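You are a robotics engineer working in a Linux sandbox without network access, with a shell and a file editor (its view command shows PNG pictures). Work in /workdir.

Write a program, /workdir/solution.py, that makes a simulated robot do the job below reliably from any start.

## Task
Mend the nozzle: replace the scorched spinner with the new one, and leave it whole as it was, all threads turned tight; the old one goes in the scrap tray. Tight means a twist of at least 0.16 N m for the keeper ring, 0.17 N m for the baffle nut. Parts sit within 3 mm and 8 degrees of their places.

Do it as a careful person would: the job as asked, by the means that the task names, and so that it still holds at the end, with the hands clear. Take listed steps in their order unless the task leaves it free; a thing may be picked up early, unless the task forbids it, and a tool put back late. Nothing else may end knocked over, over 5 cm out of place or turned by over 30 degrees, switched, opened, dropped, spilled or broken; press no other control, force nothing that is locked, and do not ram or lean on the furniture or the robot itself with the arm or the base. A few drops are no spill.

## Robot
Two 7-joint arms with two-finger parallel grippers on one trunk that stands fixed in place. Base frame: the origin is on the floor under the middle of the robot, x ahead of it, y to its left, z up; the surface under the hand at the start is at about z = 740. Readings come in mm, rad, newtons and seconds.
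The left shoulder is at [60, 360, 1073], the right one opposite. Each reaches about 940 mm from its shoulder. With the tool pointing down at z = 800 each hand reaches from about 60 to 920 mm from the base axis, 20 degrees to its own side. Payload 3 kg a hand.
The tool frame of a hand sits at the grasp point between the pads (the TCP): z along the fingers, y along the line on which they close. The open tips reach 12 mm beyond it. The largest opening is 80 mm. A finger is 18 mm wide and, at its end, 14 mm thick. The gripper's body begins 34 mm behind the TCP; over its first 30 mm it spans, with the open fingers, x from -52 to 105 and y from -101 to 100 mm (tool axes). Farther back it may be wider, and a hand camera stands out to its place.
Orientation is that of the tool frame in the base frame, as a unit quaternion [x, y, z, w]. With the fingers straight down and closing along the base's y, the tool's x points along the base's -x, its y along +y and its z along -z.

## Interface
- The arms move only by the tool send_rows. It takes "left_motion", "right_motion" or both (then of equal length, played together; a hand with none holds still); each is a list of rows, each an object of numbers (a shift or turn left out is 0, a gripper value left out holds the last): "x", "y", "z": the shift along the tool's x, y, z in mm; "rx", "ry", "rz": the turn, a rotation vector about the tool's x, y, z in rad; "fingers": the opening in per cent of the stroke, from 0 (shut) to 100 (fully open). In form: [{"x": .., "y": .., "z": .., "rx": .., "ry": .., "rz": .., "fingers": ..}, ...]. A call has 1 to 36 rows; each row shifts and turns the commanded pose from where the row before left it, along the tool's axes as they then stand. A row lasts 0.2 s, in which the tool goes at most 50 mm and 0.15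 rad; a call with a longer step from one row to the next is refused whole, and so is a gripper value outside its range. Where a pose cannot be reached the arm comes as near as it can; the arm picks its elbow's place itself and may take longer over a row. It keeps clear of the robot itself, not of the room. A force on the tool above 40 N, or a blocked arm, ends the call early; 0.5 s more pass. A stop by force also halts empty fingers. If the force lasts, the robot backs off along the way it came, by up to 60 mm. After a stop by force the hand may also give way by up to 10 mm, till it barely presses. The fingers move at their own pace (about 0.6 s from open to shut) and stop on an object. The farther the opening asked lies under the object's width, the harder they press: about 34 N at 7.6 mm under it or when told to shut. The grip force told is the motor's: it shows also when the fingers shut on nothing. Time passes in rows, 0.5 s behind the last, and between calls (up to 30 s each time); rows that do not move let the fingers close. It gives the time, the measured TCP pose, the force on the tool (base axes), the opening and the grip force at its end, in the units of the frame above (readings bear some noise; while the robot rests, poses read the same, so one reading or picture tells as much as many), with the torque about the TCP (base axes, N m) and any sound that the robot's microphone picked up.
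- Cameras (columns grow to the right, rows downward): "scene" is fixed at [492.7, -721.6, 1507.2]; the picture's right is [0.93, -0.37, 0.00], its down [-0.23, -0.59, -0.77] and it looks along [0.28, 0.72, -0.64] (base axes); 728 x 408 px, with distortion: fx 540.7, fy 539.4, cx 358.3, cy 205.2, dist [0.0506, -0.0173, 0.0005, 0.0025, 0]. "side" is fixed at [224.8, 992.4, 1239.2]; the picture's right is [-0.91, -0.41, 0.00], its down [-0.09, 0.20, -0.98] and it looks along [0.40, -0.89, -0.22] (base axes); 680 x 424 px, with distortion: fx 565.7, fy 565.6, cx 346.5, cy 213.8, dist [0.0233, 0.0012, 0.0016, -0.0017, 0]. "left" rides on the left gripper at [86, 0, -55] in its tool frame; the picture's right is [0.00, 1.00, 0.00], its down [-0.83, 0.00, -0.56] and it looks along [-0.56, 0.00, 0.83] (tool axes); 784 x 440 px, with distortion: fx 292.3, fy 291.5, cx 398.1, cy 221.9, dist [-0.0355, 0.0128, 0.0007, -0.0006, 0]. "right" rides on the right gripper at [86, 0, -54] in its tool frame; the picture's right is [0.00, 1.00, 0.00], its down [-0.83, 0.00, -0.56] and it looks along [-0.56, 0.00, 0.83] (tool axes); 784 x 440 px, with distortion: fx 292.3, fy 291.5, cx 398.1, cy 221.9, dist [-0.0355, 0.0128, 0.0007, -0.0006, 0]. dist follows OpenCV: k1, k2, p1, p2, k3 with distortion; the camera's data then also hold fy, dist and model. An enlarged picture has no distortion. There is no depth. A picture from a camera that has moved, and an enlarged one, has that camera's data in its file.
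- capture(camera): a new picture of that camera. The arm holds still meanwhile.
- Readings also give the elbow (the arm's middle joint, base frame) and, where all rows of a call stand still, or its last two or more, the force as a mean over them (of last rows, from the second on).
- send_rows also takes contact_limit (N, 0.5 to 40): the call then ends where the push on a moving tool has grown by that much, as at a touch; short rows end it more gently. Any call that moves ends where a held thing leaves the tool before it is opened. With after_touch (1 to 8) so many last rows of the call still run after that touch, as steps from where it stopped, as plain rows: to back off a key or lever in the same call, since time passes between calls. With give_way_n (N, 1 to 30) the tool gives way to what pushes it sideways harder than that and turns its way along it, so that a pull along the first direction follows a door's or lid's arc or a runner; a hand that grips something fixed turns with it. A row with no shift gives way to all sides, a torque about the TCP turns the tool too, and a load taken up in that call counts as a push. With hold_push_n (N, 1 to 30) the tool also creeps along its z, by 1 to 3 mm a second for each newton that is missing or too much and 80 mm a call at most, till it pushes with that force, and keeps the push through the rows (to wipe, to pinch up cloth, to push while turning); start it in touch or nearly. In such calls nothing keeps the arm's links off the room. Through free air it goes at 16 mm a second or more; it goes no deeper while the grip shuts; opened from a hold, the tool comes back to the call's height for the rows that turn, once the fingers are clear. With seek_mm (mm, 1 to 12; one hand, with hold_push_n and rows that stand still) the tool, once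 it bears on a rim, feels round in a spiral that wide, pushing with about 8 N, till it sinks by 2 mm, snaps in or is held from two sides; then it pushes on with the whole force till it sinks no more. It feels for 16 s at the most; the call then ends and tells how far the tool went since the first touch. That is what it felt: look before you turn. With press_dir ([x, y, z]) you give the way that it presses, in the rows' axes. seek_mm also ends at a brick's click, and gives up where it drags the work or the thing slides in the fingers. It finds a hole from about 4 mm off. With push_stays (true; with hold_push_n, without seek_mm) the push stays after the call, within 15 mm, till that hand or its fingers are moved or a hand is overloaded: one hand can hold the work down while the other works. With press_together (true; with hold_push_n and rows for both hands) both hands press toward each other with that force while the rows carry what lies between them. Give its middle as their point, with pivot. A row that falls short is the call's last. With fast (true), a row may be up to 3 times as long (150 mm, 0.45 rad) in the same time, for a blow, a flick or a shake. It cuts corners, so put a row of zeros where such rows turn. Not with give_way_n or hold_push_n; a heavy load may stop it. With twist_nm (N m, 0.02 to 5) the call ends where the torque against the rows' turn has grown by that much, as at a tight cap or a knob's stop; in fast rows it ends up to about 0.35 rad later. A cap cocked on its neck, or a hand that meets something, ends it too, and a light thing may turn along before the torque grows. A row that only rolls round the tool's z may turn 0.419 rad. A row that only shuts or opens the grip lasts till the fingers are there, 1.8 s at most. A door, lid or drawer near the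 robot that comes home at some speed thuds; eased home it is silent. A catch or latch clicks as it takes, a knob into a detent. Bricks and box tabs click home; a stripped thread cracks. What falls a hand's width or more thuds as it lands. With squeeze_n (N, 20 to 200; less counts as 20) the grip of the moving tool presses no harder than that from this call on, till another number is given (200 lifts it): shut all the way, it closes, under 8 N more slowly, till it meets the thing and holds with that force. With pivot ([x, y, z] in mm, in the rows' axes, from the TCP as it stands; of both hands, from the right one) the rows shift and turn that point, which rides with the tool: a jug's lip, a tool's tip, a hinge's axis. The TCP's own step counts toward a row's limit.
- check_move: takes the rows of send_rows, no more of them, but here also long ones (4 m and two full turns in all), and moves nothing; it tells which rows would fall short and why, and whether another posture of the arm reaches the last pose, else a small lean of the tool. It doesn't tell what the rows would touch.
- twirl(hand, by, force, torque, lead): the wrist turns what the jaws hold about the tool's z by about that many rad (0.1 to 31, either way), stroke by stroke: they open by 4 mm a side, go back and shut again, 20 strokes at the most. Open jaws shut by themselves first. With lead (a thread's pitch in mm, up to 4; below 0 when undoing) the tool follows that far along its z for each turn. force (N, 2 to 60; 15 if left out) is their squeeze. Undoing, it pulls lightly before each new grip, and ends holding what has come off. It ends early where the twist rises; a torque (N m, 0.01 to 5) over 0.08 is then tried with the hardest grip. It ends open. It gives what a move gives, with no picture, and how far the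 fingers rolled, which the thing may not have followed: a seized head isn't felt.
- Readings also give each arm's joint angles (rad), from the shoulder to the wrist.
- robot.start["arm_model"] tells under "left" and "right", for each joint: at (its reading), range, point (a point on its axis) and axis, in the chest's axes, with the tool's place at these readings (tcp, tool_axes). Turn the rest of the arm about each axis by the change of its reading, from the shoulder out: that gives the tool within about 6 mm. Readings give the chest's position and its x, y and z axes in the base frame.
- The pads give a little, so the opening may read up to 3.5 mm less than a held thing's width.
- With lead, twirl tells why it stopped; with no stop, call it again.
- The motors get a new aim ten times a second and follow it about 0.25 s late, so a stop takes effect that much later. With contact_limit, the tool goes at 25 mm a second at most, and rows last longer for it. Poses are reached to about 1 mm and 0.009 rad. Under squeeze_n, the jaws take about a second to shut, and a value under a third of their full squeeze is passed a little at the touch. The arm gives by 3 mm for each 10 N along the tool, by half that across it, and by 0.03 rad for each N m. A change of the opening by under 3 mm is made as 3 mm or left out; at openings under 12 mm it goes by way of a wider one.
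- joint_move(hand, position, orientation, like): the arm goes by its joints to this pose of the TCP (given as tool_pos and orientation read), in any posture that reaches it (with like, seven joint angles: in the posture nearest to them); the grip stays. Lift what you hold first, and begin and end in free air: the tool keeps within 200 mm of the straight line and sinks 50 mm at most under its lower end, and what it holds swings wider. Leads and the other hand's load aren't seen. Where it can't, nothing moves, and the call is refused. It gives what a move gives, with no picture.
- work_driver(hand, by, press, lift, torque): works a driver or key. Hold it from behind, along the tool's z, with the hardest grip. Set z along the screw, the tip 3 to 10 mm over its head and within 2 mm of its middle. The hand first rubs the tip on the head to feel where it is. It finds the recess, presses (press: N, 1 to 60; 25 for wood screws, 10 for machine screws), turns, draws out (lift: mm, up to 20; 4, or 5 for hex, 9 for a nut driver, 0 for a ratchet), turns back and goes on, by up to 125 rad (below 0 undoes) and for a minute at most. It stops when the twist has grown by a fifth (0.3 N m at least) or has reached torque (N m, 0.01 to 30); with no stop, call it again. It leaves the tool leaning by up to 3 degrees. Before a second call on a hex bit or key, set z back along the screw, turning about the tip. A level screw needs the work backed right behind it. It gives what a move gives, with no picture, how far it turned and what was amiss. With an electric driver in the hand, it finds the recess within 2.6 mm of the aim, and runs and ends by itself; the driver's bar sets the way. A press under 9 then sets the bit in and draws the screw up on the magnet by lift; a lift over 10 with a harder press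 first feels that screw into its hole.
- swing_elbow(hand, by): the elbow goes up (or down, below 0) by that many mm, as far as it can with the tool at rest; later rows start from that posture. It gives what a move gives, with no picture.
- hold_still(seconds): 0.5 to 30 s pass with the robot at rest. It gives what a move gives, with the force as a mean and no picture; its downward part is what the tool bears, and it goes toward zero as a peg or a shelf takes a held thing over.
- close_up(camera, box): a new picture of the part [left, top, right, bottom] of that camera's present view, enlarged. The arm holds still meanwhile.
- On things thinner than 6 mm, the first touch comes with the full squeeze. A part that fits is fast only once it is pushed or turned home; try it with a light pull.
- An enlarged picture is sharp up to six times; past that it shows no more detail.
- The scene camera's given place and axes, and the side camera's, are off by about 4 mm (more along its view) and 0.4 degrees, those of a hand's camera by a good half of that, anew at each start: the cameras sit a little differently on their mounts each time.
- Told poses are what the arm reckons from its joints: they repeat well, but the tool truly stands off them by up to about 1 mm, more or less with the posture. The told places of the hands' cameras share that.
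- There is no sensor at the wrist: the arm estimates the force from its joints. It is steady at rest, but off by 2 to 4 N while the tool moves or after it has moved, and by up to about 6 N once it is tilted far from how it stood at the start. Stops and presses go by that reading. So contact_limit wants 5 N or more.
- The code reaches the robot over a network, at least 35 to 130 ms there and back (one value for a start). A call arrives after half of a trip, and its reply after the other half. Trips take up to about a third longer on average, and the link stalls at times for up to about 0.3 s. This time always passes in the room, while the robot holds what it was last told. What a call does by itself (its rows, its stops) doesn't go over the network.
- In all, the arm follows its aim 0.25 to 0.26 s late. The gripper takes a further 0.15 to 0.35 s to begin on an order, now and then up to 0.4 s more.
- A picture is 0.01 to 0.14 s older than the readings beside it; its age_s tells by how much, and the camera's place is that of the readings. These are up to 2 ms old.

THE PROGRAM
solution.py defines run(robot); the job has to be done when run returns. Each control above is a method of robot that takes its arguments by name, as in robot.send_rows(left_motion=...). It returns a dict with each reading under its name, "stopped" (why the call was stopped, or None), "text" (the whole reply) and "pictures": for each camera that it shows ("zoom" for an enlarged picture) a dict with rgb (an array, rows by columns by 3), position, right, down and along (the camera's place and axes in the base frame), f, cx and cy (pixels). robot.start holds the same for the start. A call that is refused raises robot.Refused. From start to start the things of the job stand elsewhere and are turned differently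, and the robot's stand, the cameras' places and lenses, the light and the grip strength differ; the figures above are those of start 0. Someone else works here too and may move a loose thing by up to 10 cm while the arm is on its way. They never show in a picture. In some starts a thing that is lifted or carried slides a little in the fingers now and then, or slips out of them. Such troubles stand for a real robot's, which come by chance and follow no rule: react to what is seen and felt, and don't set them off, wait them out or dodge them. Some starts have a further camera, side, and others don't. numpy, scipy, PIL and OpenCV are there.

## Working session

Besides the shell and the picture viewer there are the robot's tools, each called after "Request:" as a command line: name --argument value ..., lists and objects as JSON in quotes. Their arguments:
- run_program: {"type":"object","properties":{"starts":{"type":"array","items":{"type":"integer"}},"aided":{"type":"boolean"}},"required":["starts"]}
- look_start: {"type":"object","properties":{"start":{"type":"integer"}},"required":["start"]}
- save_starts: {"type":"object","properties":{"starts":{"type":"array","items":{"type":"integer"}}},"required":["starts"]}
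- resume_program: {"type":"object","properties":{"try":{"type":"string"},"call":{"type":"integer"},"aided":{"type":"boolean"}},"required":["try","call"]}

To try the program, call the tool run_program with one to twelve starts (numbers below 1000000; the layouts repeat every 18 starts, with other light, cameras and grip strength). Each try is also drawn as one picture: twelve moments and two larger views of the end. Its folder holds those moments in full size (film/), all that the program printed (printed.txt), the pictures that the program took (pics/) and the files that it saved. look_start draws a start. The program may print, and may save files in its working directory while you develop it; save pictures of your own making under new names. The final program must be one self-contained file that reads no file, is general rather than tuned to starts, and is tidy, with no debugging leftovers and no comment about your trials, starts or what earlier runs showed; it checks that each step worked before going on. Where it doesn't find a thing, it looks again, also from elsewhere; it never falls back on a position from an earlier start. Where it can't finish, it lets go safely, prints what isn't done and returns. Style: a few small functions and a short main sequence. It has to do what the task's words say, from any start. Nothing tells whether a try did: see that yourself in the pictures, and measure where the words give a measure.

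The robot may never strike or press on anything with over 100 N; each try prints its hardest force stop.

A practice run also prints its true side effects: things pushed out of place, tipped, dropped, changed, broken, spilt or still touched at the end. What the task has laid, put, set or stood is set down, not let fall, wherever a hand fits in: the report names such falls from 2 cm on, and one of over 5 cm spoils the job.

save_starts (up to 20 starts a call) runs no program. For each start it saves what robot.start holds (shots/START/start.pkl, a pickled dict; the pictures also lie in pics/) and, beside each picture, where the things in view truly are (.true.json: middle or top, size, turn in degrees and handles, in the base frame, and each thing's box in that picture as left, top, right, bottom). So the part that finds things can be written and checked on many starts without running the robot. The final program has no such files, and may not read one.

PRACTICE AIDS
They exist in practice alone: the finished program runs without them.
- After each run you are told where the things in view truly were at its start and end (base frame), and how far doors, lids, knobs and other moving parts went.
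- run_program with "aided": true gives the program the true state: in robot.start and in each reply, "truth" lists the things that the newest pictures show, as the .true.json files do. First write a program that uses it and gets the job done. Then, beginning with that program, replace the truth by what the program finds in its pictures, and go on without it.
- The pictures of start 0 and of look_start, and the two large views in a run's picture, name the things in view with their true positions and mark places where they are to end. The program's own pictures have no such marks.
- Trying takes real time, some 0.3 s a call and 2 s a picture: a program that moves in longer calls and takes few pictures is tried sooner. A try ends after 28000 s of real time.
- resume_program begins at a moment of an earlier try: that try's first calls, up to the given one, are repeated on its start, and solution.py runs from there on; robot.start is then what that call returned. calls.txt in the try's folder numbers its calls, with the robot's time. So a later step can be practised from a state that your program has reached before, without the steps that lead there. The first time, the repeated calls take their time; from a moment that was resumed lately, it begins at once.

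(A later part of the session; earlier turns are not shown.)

```bash
cd /workdir && cat main.py
```

```text
"""Mend the fog nozzle: swap its scorched spinner for the new one and rebuild the head.

Lengths are in mm and angles in rad. The place of a part is the middle of its underside.
Every step first looks at its part, then does the next thing that is missing, and is
repeated until a look shows that it is done.
"""
from dataclasses import dataclass

import cv2
import numpy as np
from scipy.spatial.transform import Rotation

UP = np.array([0.0, 0.0, 1.0])
TABLE = 740.0        # height of the bench, until it has been felt
HEAD_TOP = 185.0     # top of the baffle nut over the bench
TIP = 12.0           # reach of the fingertips beyond the TCP
REACH = 835.0        # level distance from the shoulder at which a hand still works
TWISTS = (0.35, 0.28, 0.22)    # N m; the lower ones serve where the pads slip first
SEEN = 0.55          # edge score from which a part counts as seen
LOOKOUTS = ((560, -130), (520, 90), (600, -380), (700, -150), (400, -130))
ALL, NEAR, FAR = (-180, 180), (-75, 75), (80, 280)    # arcs in degrees; 0 faces the camera

# The hand as boxes in the tool frame: body, its upper half, side box, camera, wrist.
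HAND_BOXES = [((-22, -102, -70), (22, 102, -32)), ((-32, -102, -150), (32, 102, -70)),
              ((-53, -18, -100), (0, 18, -40)), ((0, -18, -100), (112, 18, -45)),
              ((-46, -46, -260), (46, 46, -100))]
# The nozzle as balls (x along its handle, y, height, radius): body, handle, bail, foot.
NOZZLE_BALLS = np.array([(0, 0, h, 30) for h in range(10, 170, 15)]
                        + [(x, 0, 64 - x / 6, 18) for x in range(30, 86, 9)]
                        + [(x, y, 50, 9) for x in range(-54, 1, 9) for y in (-32, 32)]
                        + [(-54, y, 48, 8) for y in range(-24, 25, 12)]
                        + [(x, y, 0, 12) for x in (-30, 0, 30) for y in (-40, 40)], float)
TRAY_BALLS = np.array([(x, y, 24, 6) for x in range(-60, 61, 10) for y in (-50, 50)]
                      + [(x, y, 24, 6) for x in (-65, 65) for y in range(-50, 51, 10)], float)


class Mishap(Exception):
    """A step went wrong, but may be tried again."""


@dataclass(eq=False)
class Part:
    name: str
    width: float
    height: float
    seat: float             # its underside over the bench when it is home on the nozzle
    grip: float             # the TCP over its underside when it is held
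    edges: tuple            # its visible circles: (radius, height, arc)
    pitch: float = 0.0      # of its thread
    thread: float = 0.0     # how far over the seat its thread begins
    at: np.ndarray = None   # where it was last seen or put
    fast: bool = False      # tightened or snapped home


def make_parts():
    spinner = ((14.1, 9, ALL), (23.5, 8.9, NEAR), (23.5, 0.5, NEAR))
    return (Part('rubber bumper', 59, 54, 116, 41,
                 ((28.7, 53.9, ALL), (20.6, 52.2, ALL), (22.6, 54, FAR))),
            Part('baffle nut', 25, 12, 173, 15,
                 ((3.4, 12, ALL), (12, 11.7, FAR), (12.1, 0.3, NEAR)), 1.0, 6.1),
            Part('baffle disc', 35, 8, 165, 14,
                 ((17, 8, FAR), (17.5, 7.6, NEAR), (4.6, 8, ALL), (17.5, 0.6, NEAR))),
            Part('keeper ring', 38, 15, 149.3, 21,
                 ((14.1, 15, ALL), (14.1, 15, ALL), (18.7, 14.9, ALL), (18.7, 0.3, NEAR)), 1.5, 5.2),
            Part('scorched spinner', 47, 16, 140, 14.5, spinner),
            Part('new spinner', 47, 16, 140, 14.5, spinner))


# ---------------------------------------------------------------- pictures

def level(a, b):
    """Distance between places as seen from above."""
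    return np.linalg.norm((np.asarray(a) - b)[..., :2], axis=-1)


def grid(centre, reach, step):
    axes = [np.arange(-int(r / step), int(r / step) + 1) * step for r in reach]
    return centre + np.stack(np.meshgrid(*axes, indexing='ij'), -1)


class View:
    """One picture, with the camera that took it."""

    def __init__(self, picture, shift):
        self.camera = picture
        self.eye = np.asarray(picture['position']) + shift
        self.light = np.log(picture['rgb'].astype(np.float32) + 15)

    def project(self, points):
        camera, ray = self.camera, points - self.eye
        depth = np.maximum(ray @ camera['along'], 1.0)
        x, y = ray @ camera['right'] / depth, ray @ camera['down'] / depth
        if 'dist' in camera:
            k1, k2, p1, p2, _ = camera['dist']
            r2 = x * x + y * y
            gain = 1 + k1 * r2 + k2 * r2 * r2
            x, y = (x * gain + 2 * p1 * x * y + p2 * (r2 + 2 * x * x),
                    y * gain + 2 * p2 * x * y + p1 * (r2 + 2 * y * y))
        return np.stack([camera['cx'] + camera['f'] * x,
                         camera['cy'] + camera.get('fy', camera['f']) * y], -1).astype(np.float32)

    def colours(self, points):
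        """Log red, green and blue at a table of points; 0 outside the picture."""
        return cv2.remap(self.light, self.project(points), None, cv2.INTER_LINEAR)

    def edge_field(self, blur):
        """Direction (as a doubled angle) and local prominence of the edges."""
        blur = max(0.8, blur / 2)
        light = cv2.GaussianBlur(self.light, (0, 0), blur)
        gx, gy = cv2.Sobel(light, -1, 1, 0) / 8, cv2.Sobel(light, -1, 0, 1) / 8
        size = np.sqrt((gx * gx + gy * gy).sum(2)) + 1e-6
        way = np.dstack([(gx * gx - gy * gy).sum(2), (2 * gx * gy).sum(2)])
        usual = cv2.GaussianBlur(size, (0, 0), 1 + 4 * blur) + 0.006 / blur
        return way / (size * (size / 2 + usual))[..., None]

    def match(self, edges, places, slack):
        """How well the circles, give or take `slack`, lie on edges at each of the places."""
        to_eye = self.eye - places
        field = self.edge_field(slack * self.camera['f'] / np.linalg.norm(to_eye.mean(0)))
        facing = np.arctan2(to_eye[:, 1:2], to_eye[:, :1])
        votes = []
        for radius, height, (first, last) in edges:
            angle = facing + np.radians(np.arange(first + 5, last, 10))
            ring = np.stack([radius * np.cos(angle), radius * np.sin(angle), height + 0 * angle], -1)
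            pixels = self.project(places[:, None] + ring)
            tx, ty = np.moveaxis(np.gradient(pixels, axis=1), -1, 0)
            a, b = np.moveaxis(cv2.remap(field, pixels, None, cv2.INTER_LINEAR), -1, 0)
            votes.append((a * (ty * ty - tx * tx) - 2 * b * tx * ty) / (tx * tx + ty * ty + 1e-9))
        return np.hstack(votes).mean(1)


def fit(views, edges, guess, reach):
    """The place within `reach` (x, y, z) of the guess where the circles fit best; its score."""
    best, near = np.asarray(guess), reach
    for step in (1.0, 0.4, 0.15):
        places = grid(best, near, step).reshape(-1, 3)
        places = places[(np.abs(places - guess) <= np.add(reach, 0.01)).all(1)]
        scores = np.mean([view.match(edges, places, step) for view in views], 0)
        best, near = places[scores.argmax()], np.minimum(reach, 2.5 * step)
    return best, scores.max()


def bench_map(height):
    """Points 2 mm apart over all of the bench that the hands reach."""
    return grid(np.array([620, -100, height]), (330, 520, 0), 2.0)[:, :, 0]


def tint(view, table, points):
    """The colours at the points, less the bench's own colour; nan outside the picture."""
    everywhere = view.colours(bench_map(table)[::4, ::4])
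    colours = view.colours(points)
    colours[colours[..., 0] < 2.5] = np.nan
    return colours - np.median(everywhere[everywhere[..., 0] > 2.5], axis=0)


def is_bare(tints):
    return (np.abs(tints[..., 0] - tints[..., 2]) < 0.22) & (np.abs(tints[..., 1]) < 0.5)


def likely_places(view, table, part, height):
    """The few places at that height where a wide picture looks most like the part."""
    tops = bench_map(height + part.edges[0][1])
    tints = tint(view, table, tops)
    covered = np.float32(~is_bare(tints) & ~np.isnan(tints[..., 0]))
    size = int(part.width / 2)
    places = bench_map(height)[cv2.blur(covered, (size, size)) > 0.3][:32000]
    if len(places):
        scores = view.match(part.edges, places, 2.0)
        for _ in range(4):
            best = places[scores.argmax()]
            if scores.max() > 0.2:
                yield best
            scores[level(places, best) < 20] = 0


def tray_outline(view, table):
    """Middle and turn of the yellow tray, and how much of it shows (1 for all)."""
    points = bench_map(table + 17)
    red, green, blue = np.moveaxis(tint(view, table, points), -1, 0)
    yellow = np.uint8((green - blue > 0.55) & (red - green < 0.75 * (green - blue)))
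    yellow = cv2.morphologyEx(yellow, cv2.MORPH_OPEN, np.ones((3, 3)))
    outlines = cv2.findContours(yellow, cv2.RETR_EXTERNAL, cv2.CHAIN_APPROX_NONE)[0]
    if not outlines:
        return None, 0.0, 0.0
    columns, rows = max(outlines, key=cv2.contourArea)[:, 0].T
    middle, (a, b), turn = cv2.minAreaRect(np.float32(points[rows, columns, :2]))
    shown = min(max(a, b) / 130, min(a, b) / 100)
    return np.array([*middle, table + 4]), np.radians(turn if a > b else turn + 90), shown


def handle_direction(views, foot):
    """The turn at which a dark bar stands out from the nozzle's body."""
    bar = np.array([[(x, y, 64) for x in range(44, 90, 4)] for y in (0, -6, 6, -26, 26)], float)
    turns = np.radians(np.arange(0, 360, 2))
    contrast = []
    for turn in turns:
        points = foot + Rotation.from_euler('z', turn).apply(bar.reshape(-1, 3)).reshape(bar.shape)
        shades = [view.colours(points)[..., 2] for view in views]
        contrast.append(sum(np.maximum(s[3:].min(0) - s[:3].max(0), 0).mean() for s in shades))
    return turns[np.argmax(contrast)]


# ---------------------------------------------------------------- hands

def attitude(yaw, lean=0.0):
    """Tool axes: pointing down, turned by `yaw`, then leant about the closing line."""
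    return Rotation.from_euler('ZY', [yaw, np.pi + lean]).as_matrix()


def rotation_between(a, b):
    return Rotation.from_matrix(a.T @ b).as_rotvec()


class Hand:
    """One arm. Rows start from the commanded pose, so that is tracked beside the measured one."""

    def __init__(self, robot, side):
        self.robot, self.side = robot, side
        self.sign = 1 if side == 'left' else -1
        self.shoulder = np.array([60.0, 360 * self.sign, 1073])
        self.middle_yaw = -1.2 * self.sign
        self.camera_shift = np.zeros(3)
        self.load = None
        self.read(robot.start, resync=True)

    def read(self, reply, resync=False):
        self.position = np.array(reply[self.side + '_tool_pos'], float)
        self.axes = Rotation.from_quat(reply[self.side + '_orientation']).as_matrix()
        self.gap = reply[self.side + '_finger_gap']
        self.text, self.stopped = reply['text'], reply['stopped']
        if resync or self.stopped or 'out of reach' in self.text:
            self.aim, self.aim_axes = self.position, self.axes

    def yaw(self):
        turn = np.arctan2(-self.aim_axes[0, 1], self.aim_axes[1, 1]) - self.middle_yaw
        return self.middle_yaw + (turn + np.pi) % (2 * np.pi) - np.pi

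    def lean(self):
        return np.arcsin(self.aim_axes[2, 0])

    def rows(self, stops, step, turn=0.14):
        """Rows that lead through the stops (place, yaw, lean), each with the pose it ends in."""
        place, axes, yaw, lean = self.aim, self.aim_axes, self.yaw(), self.lean()
        for goal, goal_yaw, goal_lean in stops:
            swing = abs(goal_yaw - yaw) + abs(goal_lean - lean) + 0.03
            count = int(max(np.linalg.norm(goal - place) / step, swing / turn)) + 1
            for line in np.linspace([*place, yaw, lean], [*goal, goal_yaw, goal_lean], count + 1)[1:]:
                after = attitude(*line[3:])
                values = [*(line[:3] - place) @ axes, *rotation_between(axes, after)]
                place, axes, (yaw, lean) = line[:3], after, line[3:]
                yield dict(zip(('x', 'y', 'z', 'rx', 'ry', 'rz'), map(float, values))), place, axes

    def send(self, rows, resync=False, **options):
        self.read(self.robot.send_rows(**{self.side + '_motion': rows}, **options), resync)
        if self.load and ('left the tool' in self.text or self.gap < self.load_gap - 3):
            raise Mishap('it slipped out of the fingers')
        if 'out of reach' in self.text:
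            raise Mishap('the arm does not reach there')

    def feel(self, place, yaw=None, lean=None, step=40, **options):
        """Move in a straight line; True if something stopped the hand on the way."""
        stop = place, self.yaw() if yaw is None else yaw, self.lean() if lean is None else lean
        path = list(self.rows([stop], step))
        for i in range(0, len(path), 36):
            _, self.aim, self.aim_axes = path[i:i + 36][-1]
            self.send([row for row, _, _ in path[i:i + 36]], **options)
            if self.stopped:
                return True
        self.aim = self.aim + (self.position - self.aim) / 2
        drift = rotation_between(self.aim_axes, self.axes)
        self.aim_axes = self.aim_axes @ Rotation.from_rotvec(drift / 2).as_matrix()
        return False

    def move(self, place, yaw=None, lean=None, step=40, **options):
        if self.feel(place, yaw, lean, step, **options):
            raise Mishap('the hand met something')

    def route(self, place, yaw, lean, clear):
        """Stops that lead out along the tool to the height `clear`, across, and in again."""
        def raised(point, axes):
            return point + axes[:, 2] * max(0, clear - point[2]) / axes[2, 2]
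        return [(raised(self.aim, self.aim_axes), self.yaw(), self.lean()),
                (raised(place, attitude(yaw, lean)), yaw, lean), (place, yaw, lean)]

    def reaches(self, stops):
        rows = [row for row, _, _ in self.rows(stops, 200, 0.5)]
        return 'fall short' not in self.robot.check_move(**{self.side + '_motion': rows})['text']

    def open(self, gap):
        self.load = None
        self.send([{'fingers': min(100.0, gap / 0.8)}])

    def close_on(self, part, width):
        self.send([{'fingers': 0.0}], squeeze_n=200)
        if not width - 3.5 < self.gap < width + 2:
            raise Mishap(f'the fingers closed to {self.gap} mm, not on the part')
        self.load, self.load_gap = part, self.gap

    def twirl(self, **options):
        self.read(self.robot.twirl(hand=self.side, force=30, **options), resync=True)

    def look(self):
        picture = self.robot.capture(camera=self.side)['pictures'][self.side]
        return View(picture, self.axes @ self.camera_shift)

    def close_up(self, wide, part, place, margin):
        """An enlarged picture of the part and the margin round it, or None if it is out of sight."""
        corners = grid(place + part.height / 2 * UP, (1, 1, 1), 1.0)
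        corners = corners[1, 1, 1] + (corners - corners[1, 1, 1]) * (
            part.width / 2 + margin, part.width / 2 + margin, part.height / 2 + 3)
        pixels = wide.project(corners.reshape(-1, 3))
        size = np.array(wide.light.shape[1::-1])
< truncated lines 314-394 >
...hand, part, place, height, gap, leans=(0.0, 0.35, -0.35, 0.7)):
    """A pose with the TCP `height` over the place that has room round it and is in reach."""
    balls, poses = bench.obstacles(but=part), []
    facing = np.arctan2(*(place - hand.shoulder)[1::-1])
    for lean in leans:
        tcp = place + (height + TIP * (np.cos(lean) - 1) + 9 * np.sin(abs(lean))) * UP
        for yaw in hand.middle_yaw + np.arange(-2.7, 2.71, 0.15):
            axes = attitude(yaw, lean)
            room = clearance(tcp, axes, gap, balls, bench.table)
            if room > 1 and level(tcp - 190 * axes[:, 2], hand.shoulder) < 805:
                cost = -min(room, 14) + 10 * abs(lean) + 3 * (lean != 0) + abs(yaw - facing)
                poses.append((cost, tcp, yaw, lean))
    for _, tcp, yaw, lean in sorted(poses, key=lambda pose: pose[0])[:60]:
        if hand.reaches(hand.route(tcp, yaw, lean, clear_height(bench, hand))):
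            return tcp, yaw, lean
    raise Mishap('no pose of the hand has room there')


# ---------------------------------------------------------------- finding things

def survey(bench):
    """Wide pictures of the bench, from one lookout after another."""
    hand = use(bench, bench.right)
    for x, y in LOOKOUTS:
        travel(bench, hand, np.array([x, y, bench.table + 340]), 0.0, 0.15)
        view = hand.look()
        bench.bare = bench.bare | is_bare(tint(view, bench.table, bench_map(bench.table)))
        note_tray(bench, view)
        yield view


def note_tray(bench, view):
    middle, turn, shown = tray_outline(view, bench.table)
    if 0.95 < shown < 1.25:
        bench.tray = middle, turn
    return 0.95 < shown < 1.25


def is_itself(bench, part, view, place):
    """The two spinners have one shape, but the scorched one is brown."""
    if part not in (bench.old, bench.new) or place[2] > bench.table + 100:
        return True
    angle = np.linspace(0, 2 * np.pi, 40)[None]
    red, _, blue = np.median(view.colours(
        place + np.stack([17 * np.cos(angle), 17 * np.sin(angle), 9 + 0 * angle], -1))[0], 0)
    return (red - blue > 0.42) == (part is bench.old)


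def search(bench, part, height):
    """Look all over the bench for a part that stands at that height; True if it was found."""
    for wide in survey(bench):
        for guess in likely_places(wide, bench.table, part, height):
            view = bench.right.close_up(wide, part, guess, 15)
            place, score = fit([view], part.edges, guess, (6, 6, 4))
            if score > SEEN and is_itself(bench, part, view, place):
                part.at = fit([view], part.edges, [*place[:2], height], (6, 6, 0))[0]
                return True
    return False


def inspect(bench, hand, part):
    """Measure the part from just over its last place; returns the yaw and lean of a grip, or None."""
    if bench.on_nozzle(part):
        yaw, lean, guess, reach = 0.0, 0.0, bench.seat(part) + 8 * UP, (0.4, 0.6, 12)
        travel(bench, hand, bench.seat(part) + (part.height + 55) * UP, yaw)
    else:
        tcp, yaw, lean = plan(bench, hand, part, part.at, grip_height(bench, part), part.width + 16)
        guess, reach = part.at, (14, 14, 0)
        travel(bench, hand, tcp - 55 * attitude(yaw, lean)[:, 2], yaw, lean)
    view = hand.close_up(hand.look(), part, guess, 14)
    place, score = fit([view], part.edges, guess, reach)
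    if score > SEEN and is_itself(bench, part, view, place):
        part.at = place
        return yaw, lean
    return None


def nearest_hand(bench, place):
    if level(place, bench.right.shoulder) < max(REACH, level(place, bench.left.shoulder)):
        return bench.right
    return bench.left


def find(bench, part, hand=None):
    """Leave a hand just over the part, wherever it is now; returns that hand and its attitude."""
    for _ in range(3):
        if part.at is not None:
            looker = use(bench, hand or nearest_hand(bench, part.at))
            seen = inspect(bench, looker, part)
            if seen:
                return looker, *seen
        hand = None
        if not search(bench, part, bench.table):
            part.at = bench.seat(part)
    raise Mishap('it is nowhere to be seen')


def find_nozzle(bench, nut):
    """See the nozzle, feel its height and axis, and set the hand's camera right by them."""
    hand, bumper = bench.right, bench.bumper
    if not search(bench, bumper, bench.table + bumper.seat):
        raise Mishap('the nozzle is nowhere to be seen')
    top = bumper.at + (HEAD_TOP - bumper.seat) * UP
    travel(bench, hand, top + 60 * UP, 0.0)
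    views = [hand.close_up(hand.look(), bumper, bumper.at + 8 * UP, 10)]
    edges = bumper.edges + tuple((r, h + nut.seat - bumper.seat, arc) for r, h, arc in nut.edges[:1])
    travel(bench, hand, top + 22 * UP, 0.0)
    views.append(hand.close_up(hand.look(), bumper, bumper.at + 8 * UP, 10))
    seen, score = fit(views, edges, bumper.at, (9, 9, 6))
    if score < SEEN - 0.1:
        raise Mishap('the head of the nozzle is not clear to see')
    top[:2] = seen[:2]
    hand.open(0)
    if not hand.feel(top + (TIP - 8) * UP, step=1.5, contact_limit=6):
        raise Mishap('the top of the nozzle was not felt')
    top[2] = hand.position[2] - TIP
    bench.table, wides = top[2] - HEAD_TOP, []
    for yaw, across in ((np.pi / 2, 0), (0.0, 1)):
        hand.move(top + 60 * UP, yaw)
        hand.open(nut.width + 20)
        wides.append(hand.look())
        hand.move(top + (nut.grip - nut.height) * UP, step=5, contact_limit=10)
        hand.close_on(nut, nut.width)
        top[across] = hand.position[across]
        hand.open(nut.width + 20)
        hand.move(hand.aim + 25 * UP)
    bench.foot = top - HEAD_TOP * UP
    bench.handle = handle_direction(wides, bench.foot)
    hand.camera_shift = hand.camera_shift + (bench.seat(bumper) - seen) @ attitude(0.0)
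    for part in bench.parts[:-1]:
        part.at, part.fast = bench.seat(part), True
    return True


# ---------------------------------------------------------------- handling

def by_wall(bench, part):
    """Off the nozzle the rubber bumper stays round only if it is held by its wall."""
    return part is bench.bumper and not bench.on_nozzle(part)


def grip_height(bench, part):
    return part.height + 1 if by_wall(bench, part) else part.grip


def grasp(bench, hand, part, yaw, lean):
    """Close the fingers on a part that has just been found."""
    axes, wall = attitude(yaw, lean), by_wall(bench, part)
    middle = np.array([*bench.foot[:2], part.at[2]]) if bench.on_nozzle(part) else part.at
    width = 9.5 if wall else part.width
    tcp = middle + (grip_height(bench, part) + TIP * (np.cos(lean) - 1) + 9 * np.sin(abs(lean))) * UP
    tcp = tcp + 25 * wall * axes[:, 1]
    hand.open(width + 15)
    hand.move(tcp - 25 * axes[:, 2], yaw, lean, step=10, contact_limit=10)
    hand.move(tcp, yaw, lean, step=4, contact_limit=8)
    hand.close_on(part, width)
    offset = (middle - hand.position) @ axes
    hand.load_offset = np.array([offset[0], -25 * wall, offset[2]])
    hand.load_lean, hand.load_drop = lean, hand.position[2] - middle[2]


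def unscrew(hand, part):
    for _ in range(8):
        hand.twirl(by=-31, lead=-part.pitch)
        if 'come off' in hand.text and hand.gap < part.width + 2:
            part.fast = False
            return
    hand.load = None
    raise Mishap('it does not come off its thread')


def lift(bench, hand, part):
    """Take the gripped part off the nozzle, or off the bench."""
    if bench.on_nozzle(part):
        if part.pitch:
            unscrew(hand, part)
        part.fast = False
        hand.move(np.array([*hand.aim[:2], clear_height(bench, hand)]), step=5, contact_limit=30)
    else:
        hand.move(hand.aim - 20 * hand.aim_axes[:, 2], step=10)


def free_spot(bench, part, hands):
    """The nearest bare place to the nozzle with room for the hands that will work there."""
    points = bench_map(bench.table)
    room = 2 * cv2.distanceTransform(np.pad(np.uint8(bench.bare), 1), cv2.DIST_L2, 3)[1:-1, 1:-1]
    good = (room > 90) & (level(points, bench.foot) > 190) & (points[..., 0] < bench.foot[0])
    for other in bench.parts:
        if other is not part and other.at is not None:
            good &= level(points, other.at) > (135 if bench.bumper in (part, other) else 95)
    for hand in hands:
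        good &= (level(points, hand.shoulder) < 700) & (level(points, hand.shoulder) > 380)
    if bench.tray:
        good &= level(points, bench.tray[0]) > 160
    if not good.any():
        raise Mishap('there is no room on the bench')
    return points[good][level(points[good], bench.foot).argmin()]


def set_down(bench, hand, part, spot, leans):
    """Lower the held part till it stands on the spot, and let go."""
    gap = hand.gap + 12
    tcp, yaw, lean = plan(bench, hand, part, spot, hand.load_drop, part.width + 12, leans)
    axes, slant = attitude(yaw, lean), part.width / 2 * abs(np.sin(lean - hand.load_lean))
    tcp = tcp - hand.load_offset[1] * axes[:, 1]
    travel(bench, hand, tcp - (16 + slant) * axes[:, 2], yaw, lean)
    if not hand.feel(tcp + 10 * axes[:, 2], step=2, contact_limit=6):
        raise Mishap('the bench was not felt')
    part.at = np.array([*(hand.position + axes @ hand.load_offset)[:2], spot[2]])
    hand.open(gap)
    hand.move(hand.aim - 30 * axes[:, 2], step=10)


def park(bench, hand, part, also=None):
    spot = free_spot(bench, part, {hand, also or bench.right})
    set_down(bench, hand, part, spot, (hand.load_lean,))


def insert(bench, hand, part):
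    """Lower the held part over the nozzle's axis as far as it goes, and let go."""
    offset = attitude(0.0) @ hand.load_offset
    travel(bench, hand, bench.foot + (HEAD_TOP + 20) * UP - offset, 0.0)
    guess = hand.position + offset
    view = hand.close_up(hand.look(), part, guess, 8)
    place, score = fit([view], part.edges, guess, (9, 3, 9))
    if score < SEEN - 0.2:
        raise Mishap('it does not sit well in the fingers')
    if np.linalg.norm(place - guess) > 1.5:
        offset = place - hand.position
    end = bench.seat(part) + part.thread * UP - offset
    if part is bench.bumper:
        end[2] = bench.table + HEAD_TOP + TIP + 2
    hand.move(bench.foot + (HEAD_TOP + 8) * UP - offset, step=5)
    hand.feel(end - (part is not bench.bumper) * 3 * UP, step=2, contact_limit=6)
    if hand.position[2] > end[2] + 1.8:
        hand.send([{}] * 3, resync=True, hold_push_n=8, seek_mm=5)
    if hand.position[2] > end[2] + 4:
        hand.move(hand.aim + 10 * UP, step=5)
        raise Mishap('it does not go over the stem')
    part.at, part.fast = bench.seat(part), False
    hand.open(hand.gap + 12)


def tighten(bench, hand, part):
    """Turn the gripped part down its thread until the twist asked for is felt twice."""
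    lowest = bench.seat(part) + part.grip * UP
    hand.load, firm, idle = None, 0, 0
    for _ in range(10):
        hand.twirl(by=31 if idle == 0 else 4, lead=part.pitch, torque=TWISTS[min(max(idle - 1, 0), 2)])
        firm = firm + 1 if 'torque asked for' in hand.text else 0
        if firm == 2:
            return
        idle += not firm and hand.position[2] < lowest[2] - 0.5
        hand.move(np.array([*lowest[:2], max(lowest[2], hand.position[2])]), lean=0.0)
    raise Mishap('it does not turn tight')


def press_home(bench, hand, part):
    """Push the gripped bumper down until it snaps onto its seat."""
    depth = part.at[2] - bench.seat(part)[2] + 12
    if not hand.feel(hand.aim - depth * UP, step=1, contact_limit=24):
        print('the bumper met no firm stop')
    hand.open(80)


def empty_hands(bench):
    """After a mishap: set down what is still held, and lift the hands clear."""
    for hand in (bench.right, bench.left):
        part = hand.load
        if part and hand.gap < hand.load_gap - 3:
            part.at, hand.load = None, None
        elif part and part.fast:
            hand.open(hand.gap + 12)
        elif part:
            park(bench, hand, part)
        if hand.aim[2] < clear_height(bench, hand):
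            hand.open(max(hand.gap + 6, 20))
            hand.move(*hand.route(hand.aim, 0.0, 0.0, clear_height(bench, hand))[0], step=10)


# ---------------------------------------------------------------- the job

def take_off(bench, part):
    hand, yaw, lean = find(bench, part)
    if not bench.on_nozzle(part):
        return True
    grasp(bench, hand, part, yaw, lean)
    lift(bench, hand, part)
    park(bench, hand, part)


def scrap(bench, part):
    if not bench.tray and not any(bench.tray for _ in survey(bench)):
        raise Mishap('the tray is nowhere to be seen')
    bringer = nearest_hand(bench, bench.tray[0])
    near = part.at is not None and level(part.at, bringer.shoulder) < 780
    hand, yaw, lean = find(bench, part, bringer if near and not bench.on_nozzle(part) else None)
    if level(part.at, bench.tray[0]) < 50:
        return True
    grasp(bench, hand, part, yaw, lean)
    lift(bench, hand, part)
    if hand is not bringer:
        return park(bench, hand, part, also=bringer)
    toward = np.arctan2(*(bench.tray[0] - hand.shoulder)[1::-1])
    lookout = bench.tray[0] - 90 * np.array([np.cos(toward), np.sin(toward), 0])
    travel(bench, hand, np.array([*lookout[:2], clear_height(bench, hand)]), toward)
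    if not note_tray(bench, hand.look()):
        bench.tray = None
        raise Mishap('the tray is not where it was')
    set_down(bench, hand, part, bench.tray[0], (0.0, -0.2, -0.35, 0.35, 0.7))


def put_on(bench, part):
    hand, yaw, lean = find(bench, part)
    if not bench.on_nozzle(part):
        grasp(bench, hand, part, yaw, lean)
        lift(bench, hand, part)
        return park(bench, hand, part) if lean or hand is bench.left else insert(bench, hand, part)
    high = part.at[2] - bench.seat(part)[2]
    if high < 1.5 and (part.fast or not (part.pitch or part is bench.bumper)):
        return True
    grasp(bench, hand, part, yaw, lean)
    if part is bench.bumper:
        press_home(bench, hand, part)
    elif part.pitch and not part.fast:
        tighten(bench, hand, part)
    else:
        lift(bench, hand, part)
        return park(bench, hand, part)
    part.fast = True


def until_done(step, bench, part):
    for _ in range(10):
        try:
            if step(bench, part):
                return True
        except Mishap as mishap:
            print(f'{part.name}: {mishap}')
            empty_hands(bench)
    return False


def run(robot):
    bench = Bench(robot)
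    head = [bench.bumper, bench.nut, bench.disc, bench.keeper]
    steps = [(find_nozzle, bench.nut), *((take_off, part) for part in head), (scrap, bench.old),
             *((put_on, part) for part in [bench.new, *head[::-1]])]
    while steps and until_done(steps[0][0], bench, steps[0][1]):
        steps.pop(0)
    for hand in (bench.right, bench.left):
        rest(bench, hand)
    for step, part in steps:
        print('Not done:', step.__name__.replace('_', ' '), '-', part.name)
```

```bash
cd /workdir && cat debug.py show.sh; ls runs | tail -20; ./show.sh 018_start5 | head -120
```

```text
# ======================= development logging only =======================
import pickle as _pk, sys as _sys, time as _time
np.set_printoptions(suppress=True, precision=2, linewidth=200)
class _Spy:
    def __init__(s, r): s._r=r; s.start=r.start; s.Refused=r.Refused; s.truth={}; s.n=0; s.t=0; s.last=r.start
    def __getattr__(s, name):
        def call(**k):
            rep=getattr(s._r,name)(**k); s.n+=1
            T=rep.get('truth'); T=T.get('things') if isinstance(T,dict) else T
            if T is not None and name in('capture','close_up'): s.truth={t['name']:t for t in T}
            if name=='check_move':
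                if 'short' in rep['text']: print('      check:',rep['text'][:130])
                return rep
            s.t=rep.get('time',s.t); s.last=rep
            if name in('capture','close_up'): return rep
            h=k.get('hand') or ('left' if 'left_motion' in k else 'right')
            R=Rotation.from_quat(rep[h+'_orientation']).as_matrix()
            x=' / '.join(l for l in rep['text'].split('\n') if not l.startswith(('left_','right_','chest','time','right joints','left joints')))
            x=x.replace("the force on the tool changed by as much as was asked; the commanded pose now lies on the row's line, as far along as the tool got",'touch')
            o={a:(len(b) if 'motion' in a else b) for a,b in k.items() if a!='hand'}
            print('    #%d %.0fs %s'%(s.n,s.t,name[:5]),*['%s=%s'%(a[:5],b) for a,b in o.items()],rep[h+'_tool_pos'],'yaw %.2f lean %.2f'%(np.arctan2(-R[0,1],R[1,1]),np.arcsin(R[2,0])),'F',rep[h+'_ft_force'],'gap',rep[h+'_finger_gap'],('>> '+x) if x else '')
            return rep
        return call
_fit=fit; _N=[0]; _ctx=[None,None]
def fit(views,edges,guess,reach):
    place,score=_fit(views,edges,guess,reach); part=_sys._getframe(1).f_locals.get('part'); who=_sys._getframe(1).f_code.co_name
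    name=part.name if part else 'rubber bumper'; t=_spy.truth.get({'new spinner':'spinner'}.get(name,name)); _N[0]+=1
    tr=None if t is None else np.array(t['centre'])-(t['size'][2]/2 if not part else part.height/2)*UP
    print('  FIT%d'%_N[0],who,name,place,'score %.2f'%score,'d_guess',place-guess,'' if t is None else 'err %s tilt %s yaw %s'%(place-tr,t['tilt'],t['yaw']))
    if SAVE: _pk.dump(dict(views=[(v.camera,v.eye) for v in views],edges=edges,guess=guess,reach=reach,place=place,score=score,name=name,who=who,truth=t),open('fit%03d.pkl'%_N[0],'wb'))
    return place,score
def _trace(f):
    def g(bench,*a,**k):
        print('%s%s'%('' if f.__name__ in('take_off','scrap','put_on','find_nozzle') else ' ',f.__name__),*[x.name for x in a if isinstance(x,Part)],'#%d'%_spy.n)
        r=f(bench,*a,**k)
        if f.__name__=='find_nozzle': print(' NOZZLE',bench.foot,'handle',np.degrees(bench.handle),'shift',bench.right.camera_shift,'tray',bench.tray)
        if f.__name__=='plan': print('  plan',r)
        return r
    g.__name__=f.__name__; return g
for _n in 'take_off scrap put_on find_nozzle search grasp lift park insert tighten press_home empty_hands plan'.split(): globals()[_n]=_trace(globals()[_n])
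_is=is_itself
def is_itself(bench,part,view,place):
    if part in (bench.old,bench.new):
        a=np.linspace(0,6.28,40)[None]; c=np.median(view.colours(place+np.stack([17*np.cos(a),17*np.sin(a),9+0*a],-1))[0],0); print('  COLOUR',part.name,c,'r-b %.2f'%(c[0]-c[2]))
    return _is(bench,part,view,place)
_run=run; SAVE=True
def run(robot):
    global _spy
    _spy=_Spy(robot); t0=_time.time(); _run(_spy); print('END sim %.0f s, real %.0f s, cpu %.0f'%(_spy.t,_time.time()-t0,_time.process_time()))
#!/bin/bash
# brief log of a run
for d in "$@"; do echo "=== $d"; cut -c1-250 runs/$d*/printed.txt | sed -e 's/send_ //' -e 's/ lean -\?0.0[01]//' | grep -E "^[a-zA-Z]|NOZZLE|heard|left the|seek|reach|empty|search [a-z ]*#|40 N|blocked" | grep -v "heard: \(pop\|snap\)$" | tr '\n' ';' | sed -e 's/take_off /-/g; s/put_on /+/g; s/rubber //g; s/baffle //g; s/ ring//g; s/  */ /g'; echo; done
004_start0
005_start0
006_start0
007_start0
008_start0
009_start0
010_start0
011_start0
012_start0
013_start0
014_start0
015_start0
016_start0
017_start1
018_start2
018_start3
018_start4
018_start5
018_start7
018_start9
=== 018_start5
find_nozzle nut #0; search bumper #0; NOZZLE [ 709.9 -139.9 740. ] handle 248.0 shift [-0.9 0.75 -0.15] tray (array([574., 8., 744.]), np.float64(2.356194490192345));-bumper #29; #40 59s right=36 conta=10 [596.8, -291.8, 876.3] yaw 0.15 F [-0.7, -0.4, -0.5] gap 34.0 >> heard: thud / stopped in row 22 (right hand): the held thing left the tool; the commanded pose is now the measured one;bumper: it slipped out of the fingers; empty_hands #40;-bumper #42; search bumper #42; search bumper #81; search bumper #120;bumper: it is nowhere to be seen; empty_hands #155;-bumper #155; search bumper #159; search bumper #198; search bumper #237;bumper: it is nowhere to be seen; empty_hands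 #272;-bumper #272; search bumper #276; search bumper #315; search bumper #354;bumper: it is nowhere to be seen; empty_hands #389;-bumper #389; search bumper #393; search bumper #432; search bumper #471;bumper: it is nowhere to be seen; empty_hands #506;-bumper #506; search bumper #510; search bumper #549; search bumper #588;bumper: it is nowhere to be seen; empty_hands #623;-bumper #623; search bumper #627; search bumper #666; search bumper #705;bumper: it is nowhere to be seen; empty_hands #740;-bumper #740; search bumper #744; search bumper #783; search bumper #822;bumper: it is nowhere to be seen; empty_hands #857;-bumper #857; search bumper #861; search bumper #900; search bumper #939;bumper: it is nowhere to be seen; empty_hands #974;-bumper #974; search bumper #978; search bumper #1017; search bumper #1056;bumper: it is nowhere to be seen; empty_hands #1091;Not done: take off - bumper;Not done: take off - nut;Not done: take off - disc;Not done: take off - keeper;Not done: scrap - scorched spinner;Not done: put on - new spinner;Not done: put on - keeper;Not done: put on - disc;Not done: put on - nut;Not done: put on - bumper;END sim 776 s, real 578 s, cpu 123;
```

```bash
cd /workdir && sed -n 305,400p main.py
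```

```text
    def close_up(self, wide, part, place, margin):
        """An enlarged picture of the part and the margin round it, or None if it is out of sight."""
        corners = grid(place + part.height / 2 * UP, (1, 1, 1), 1.0)
        corners = corners[1, 1, 1] + (corners - corners[1, 1, 1]) * (
            part.width / 2 + margin, part.width / 2 + margin, part.height / 2 + 3)
        pixels = wide.project(corners.reshape(-1, 3))
        size = np.array(wide.light.shape[1::-1])
        half = np.clip(np.ptp(pixels, axis=0) / size, 1 / 6, 1).max() * size / 2
        middle = np.clip((pixels.min(0) + pixels.max(0)) / 2, half, size - half)
        box = [int(v) for v in (*(middle - half), *(middle + half))]
        picture = self.robot.close_up(camera=self.side, box=box)['pictures']['zoom']
        return View(picture, self.axes @ self.camera_shift)


def clearance(place, axes, gap, balls, table):
    """The least room round the hand while it comes in along its own axis to the place."""
    fingers = [((-9, -gap / 2 - 15, -34), (9, gap / 2 + 15, TIP)),
               ((-9, -gap / 2 - 26, -34), (9, gap / 2 + 26, -14))]
    low, high = np.array(HAND_BOXES + fingers, float).transpose(1, 0, 2)[:, :, None, None]
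    centres = (balls[:, :3] - place) @ axes + np.arange(0, 200, 15)[:, None, None] * UP
    outside = np.maximum(0, np.maximum(low - centres, centres - high))
    lowest = np.minimum(low * axes[2], high * axes[2]).sum(-1)[:len(HAND_BOXES)].min()
    return min((np.linalg.norm(outside, axis=-1) - balls[:, 3]).min(), place[2] + lowest - table)


# ---------------------------------------------------------------- the bench

class Bench:
    """The hands, and what is known of the things before them."""

    def __init__(self, robot):
        self.left, self.right = Hand(robot, 'left'), Hand(robot, 'right')
        self.parts = make_parts()
        self.bumper, self.nut, self.disc, self.keeper, self.old, self.new = self.parts
        self.table = TABLE
        self.foot = None        # where the nozzle's axis meets the bench
        self.handle = 0.0       # turn of the nozzle's handle
        self.tray = None        # middle of its floor, and its turn
        self.bare = False       # which points of the bench map were seen to be bare

    def on_nozzle(self, part):
        return level(part.at, self.foot) < 15 and part.at[2] > self.table + 100

    def seat(self, part):
        return self.foot + part.seat * UP

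    def obstacles(self, but):
        def placed(balls, origin, turn):
            return np.c_[origin + Rotation.from_euler('z', turn).apply(balls[:, :3]), balls[:, 3]]
        balls = [placed(NOZZLE_BALLS, self.foot, self.handle)]
        if self.tray:
            balls.append(placed(TRAY_BALLS, self.tray[0] - 4 * UP, self.tray[1]))
        for part in self.parts:
            if part is not but and part.at is not None:
                balls.append([[*(part.at + (part.height - part.width / 3) * UP), part.width / 2 + 2]])
        return np.vstack(balls)


def clear_height(bench, hand):
    return bench.table + HEAD_TOP + 20 + (hand.load_drop if hand.load else TIP)


def travel(bench, hand, place, yaw, lean=0.0):
    """Bring the hand to a pose: over everything, and warily wherever it is lower."""
    out, entry, goal = hand.route(place, yaw, lean, clear_height(bench, hand))
    if level(hand.aim, place) > 8 or abs(yaw - hand.yaw()) + abs(lean - hand.lean()) > 0.1:
        if np.linalg.norm(out[0] - hand.aim) > 1:
            hand.move(*out, step=20)
        hand.move(*entry)
    if place[2] < hand.aim[2] - 1 and place[2] < entry[0][2] - 1:
        hand.move(*goal, step=5, contact_limit=10)
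    else:
        hand.move(*goal, step=20)


def rest(bench, hand):
    place = np.array([400, 470 * hand.sign, bench.table + 350])
    if np.linalg.norm(hand.aim - place) > 20:
        travel(bench, hand, place, 0.0)


def use(bench, hand):
    """Clear the bench for one hand."""
    rest(bench, bench.left if hand is bench.right else bench.right)
    return hand


def plan(bench, hand, part, place, height, gap, leans=(0.0, 0.35, -0.35, 0.7)):
    """A pose with the TCP `height` over the place that has room round it and is in reach."""
    balls, poses = bench.obstacles(but=part), []
    facing = np.arctan2(*(place - hand.shoulder)[1::-1])
    for lean in leans:
        tcp = place + (height + TIP * (np.cos(lean) - 1) + 9 * np.sin(abs(lean))) * UP
        for yaw in hand.middle_yaw + np.arange(-2.7, 2.71, 0.15):
            axes = attitude(yaw, lean)
```

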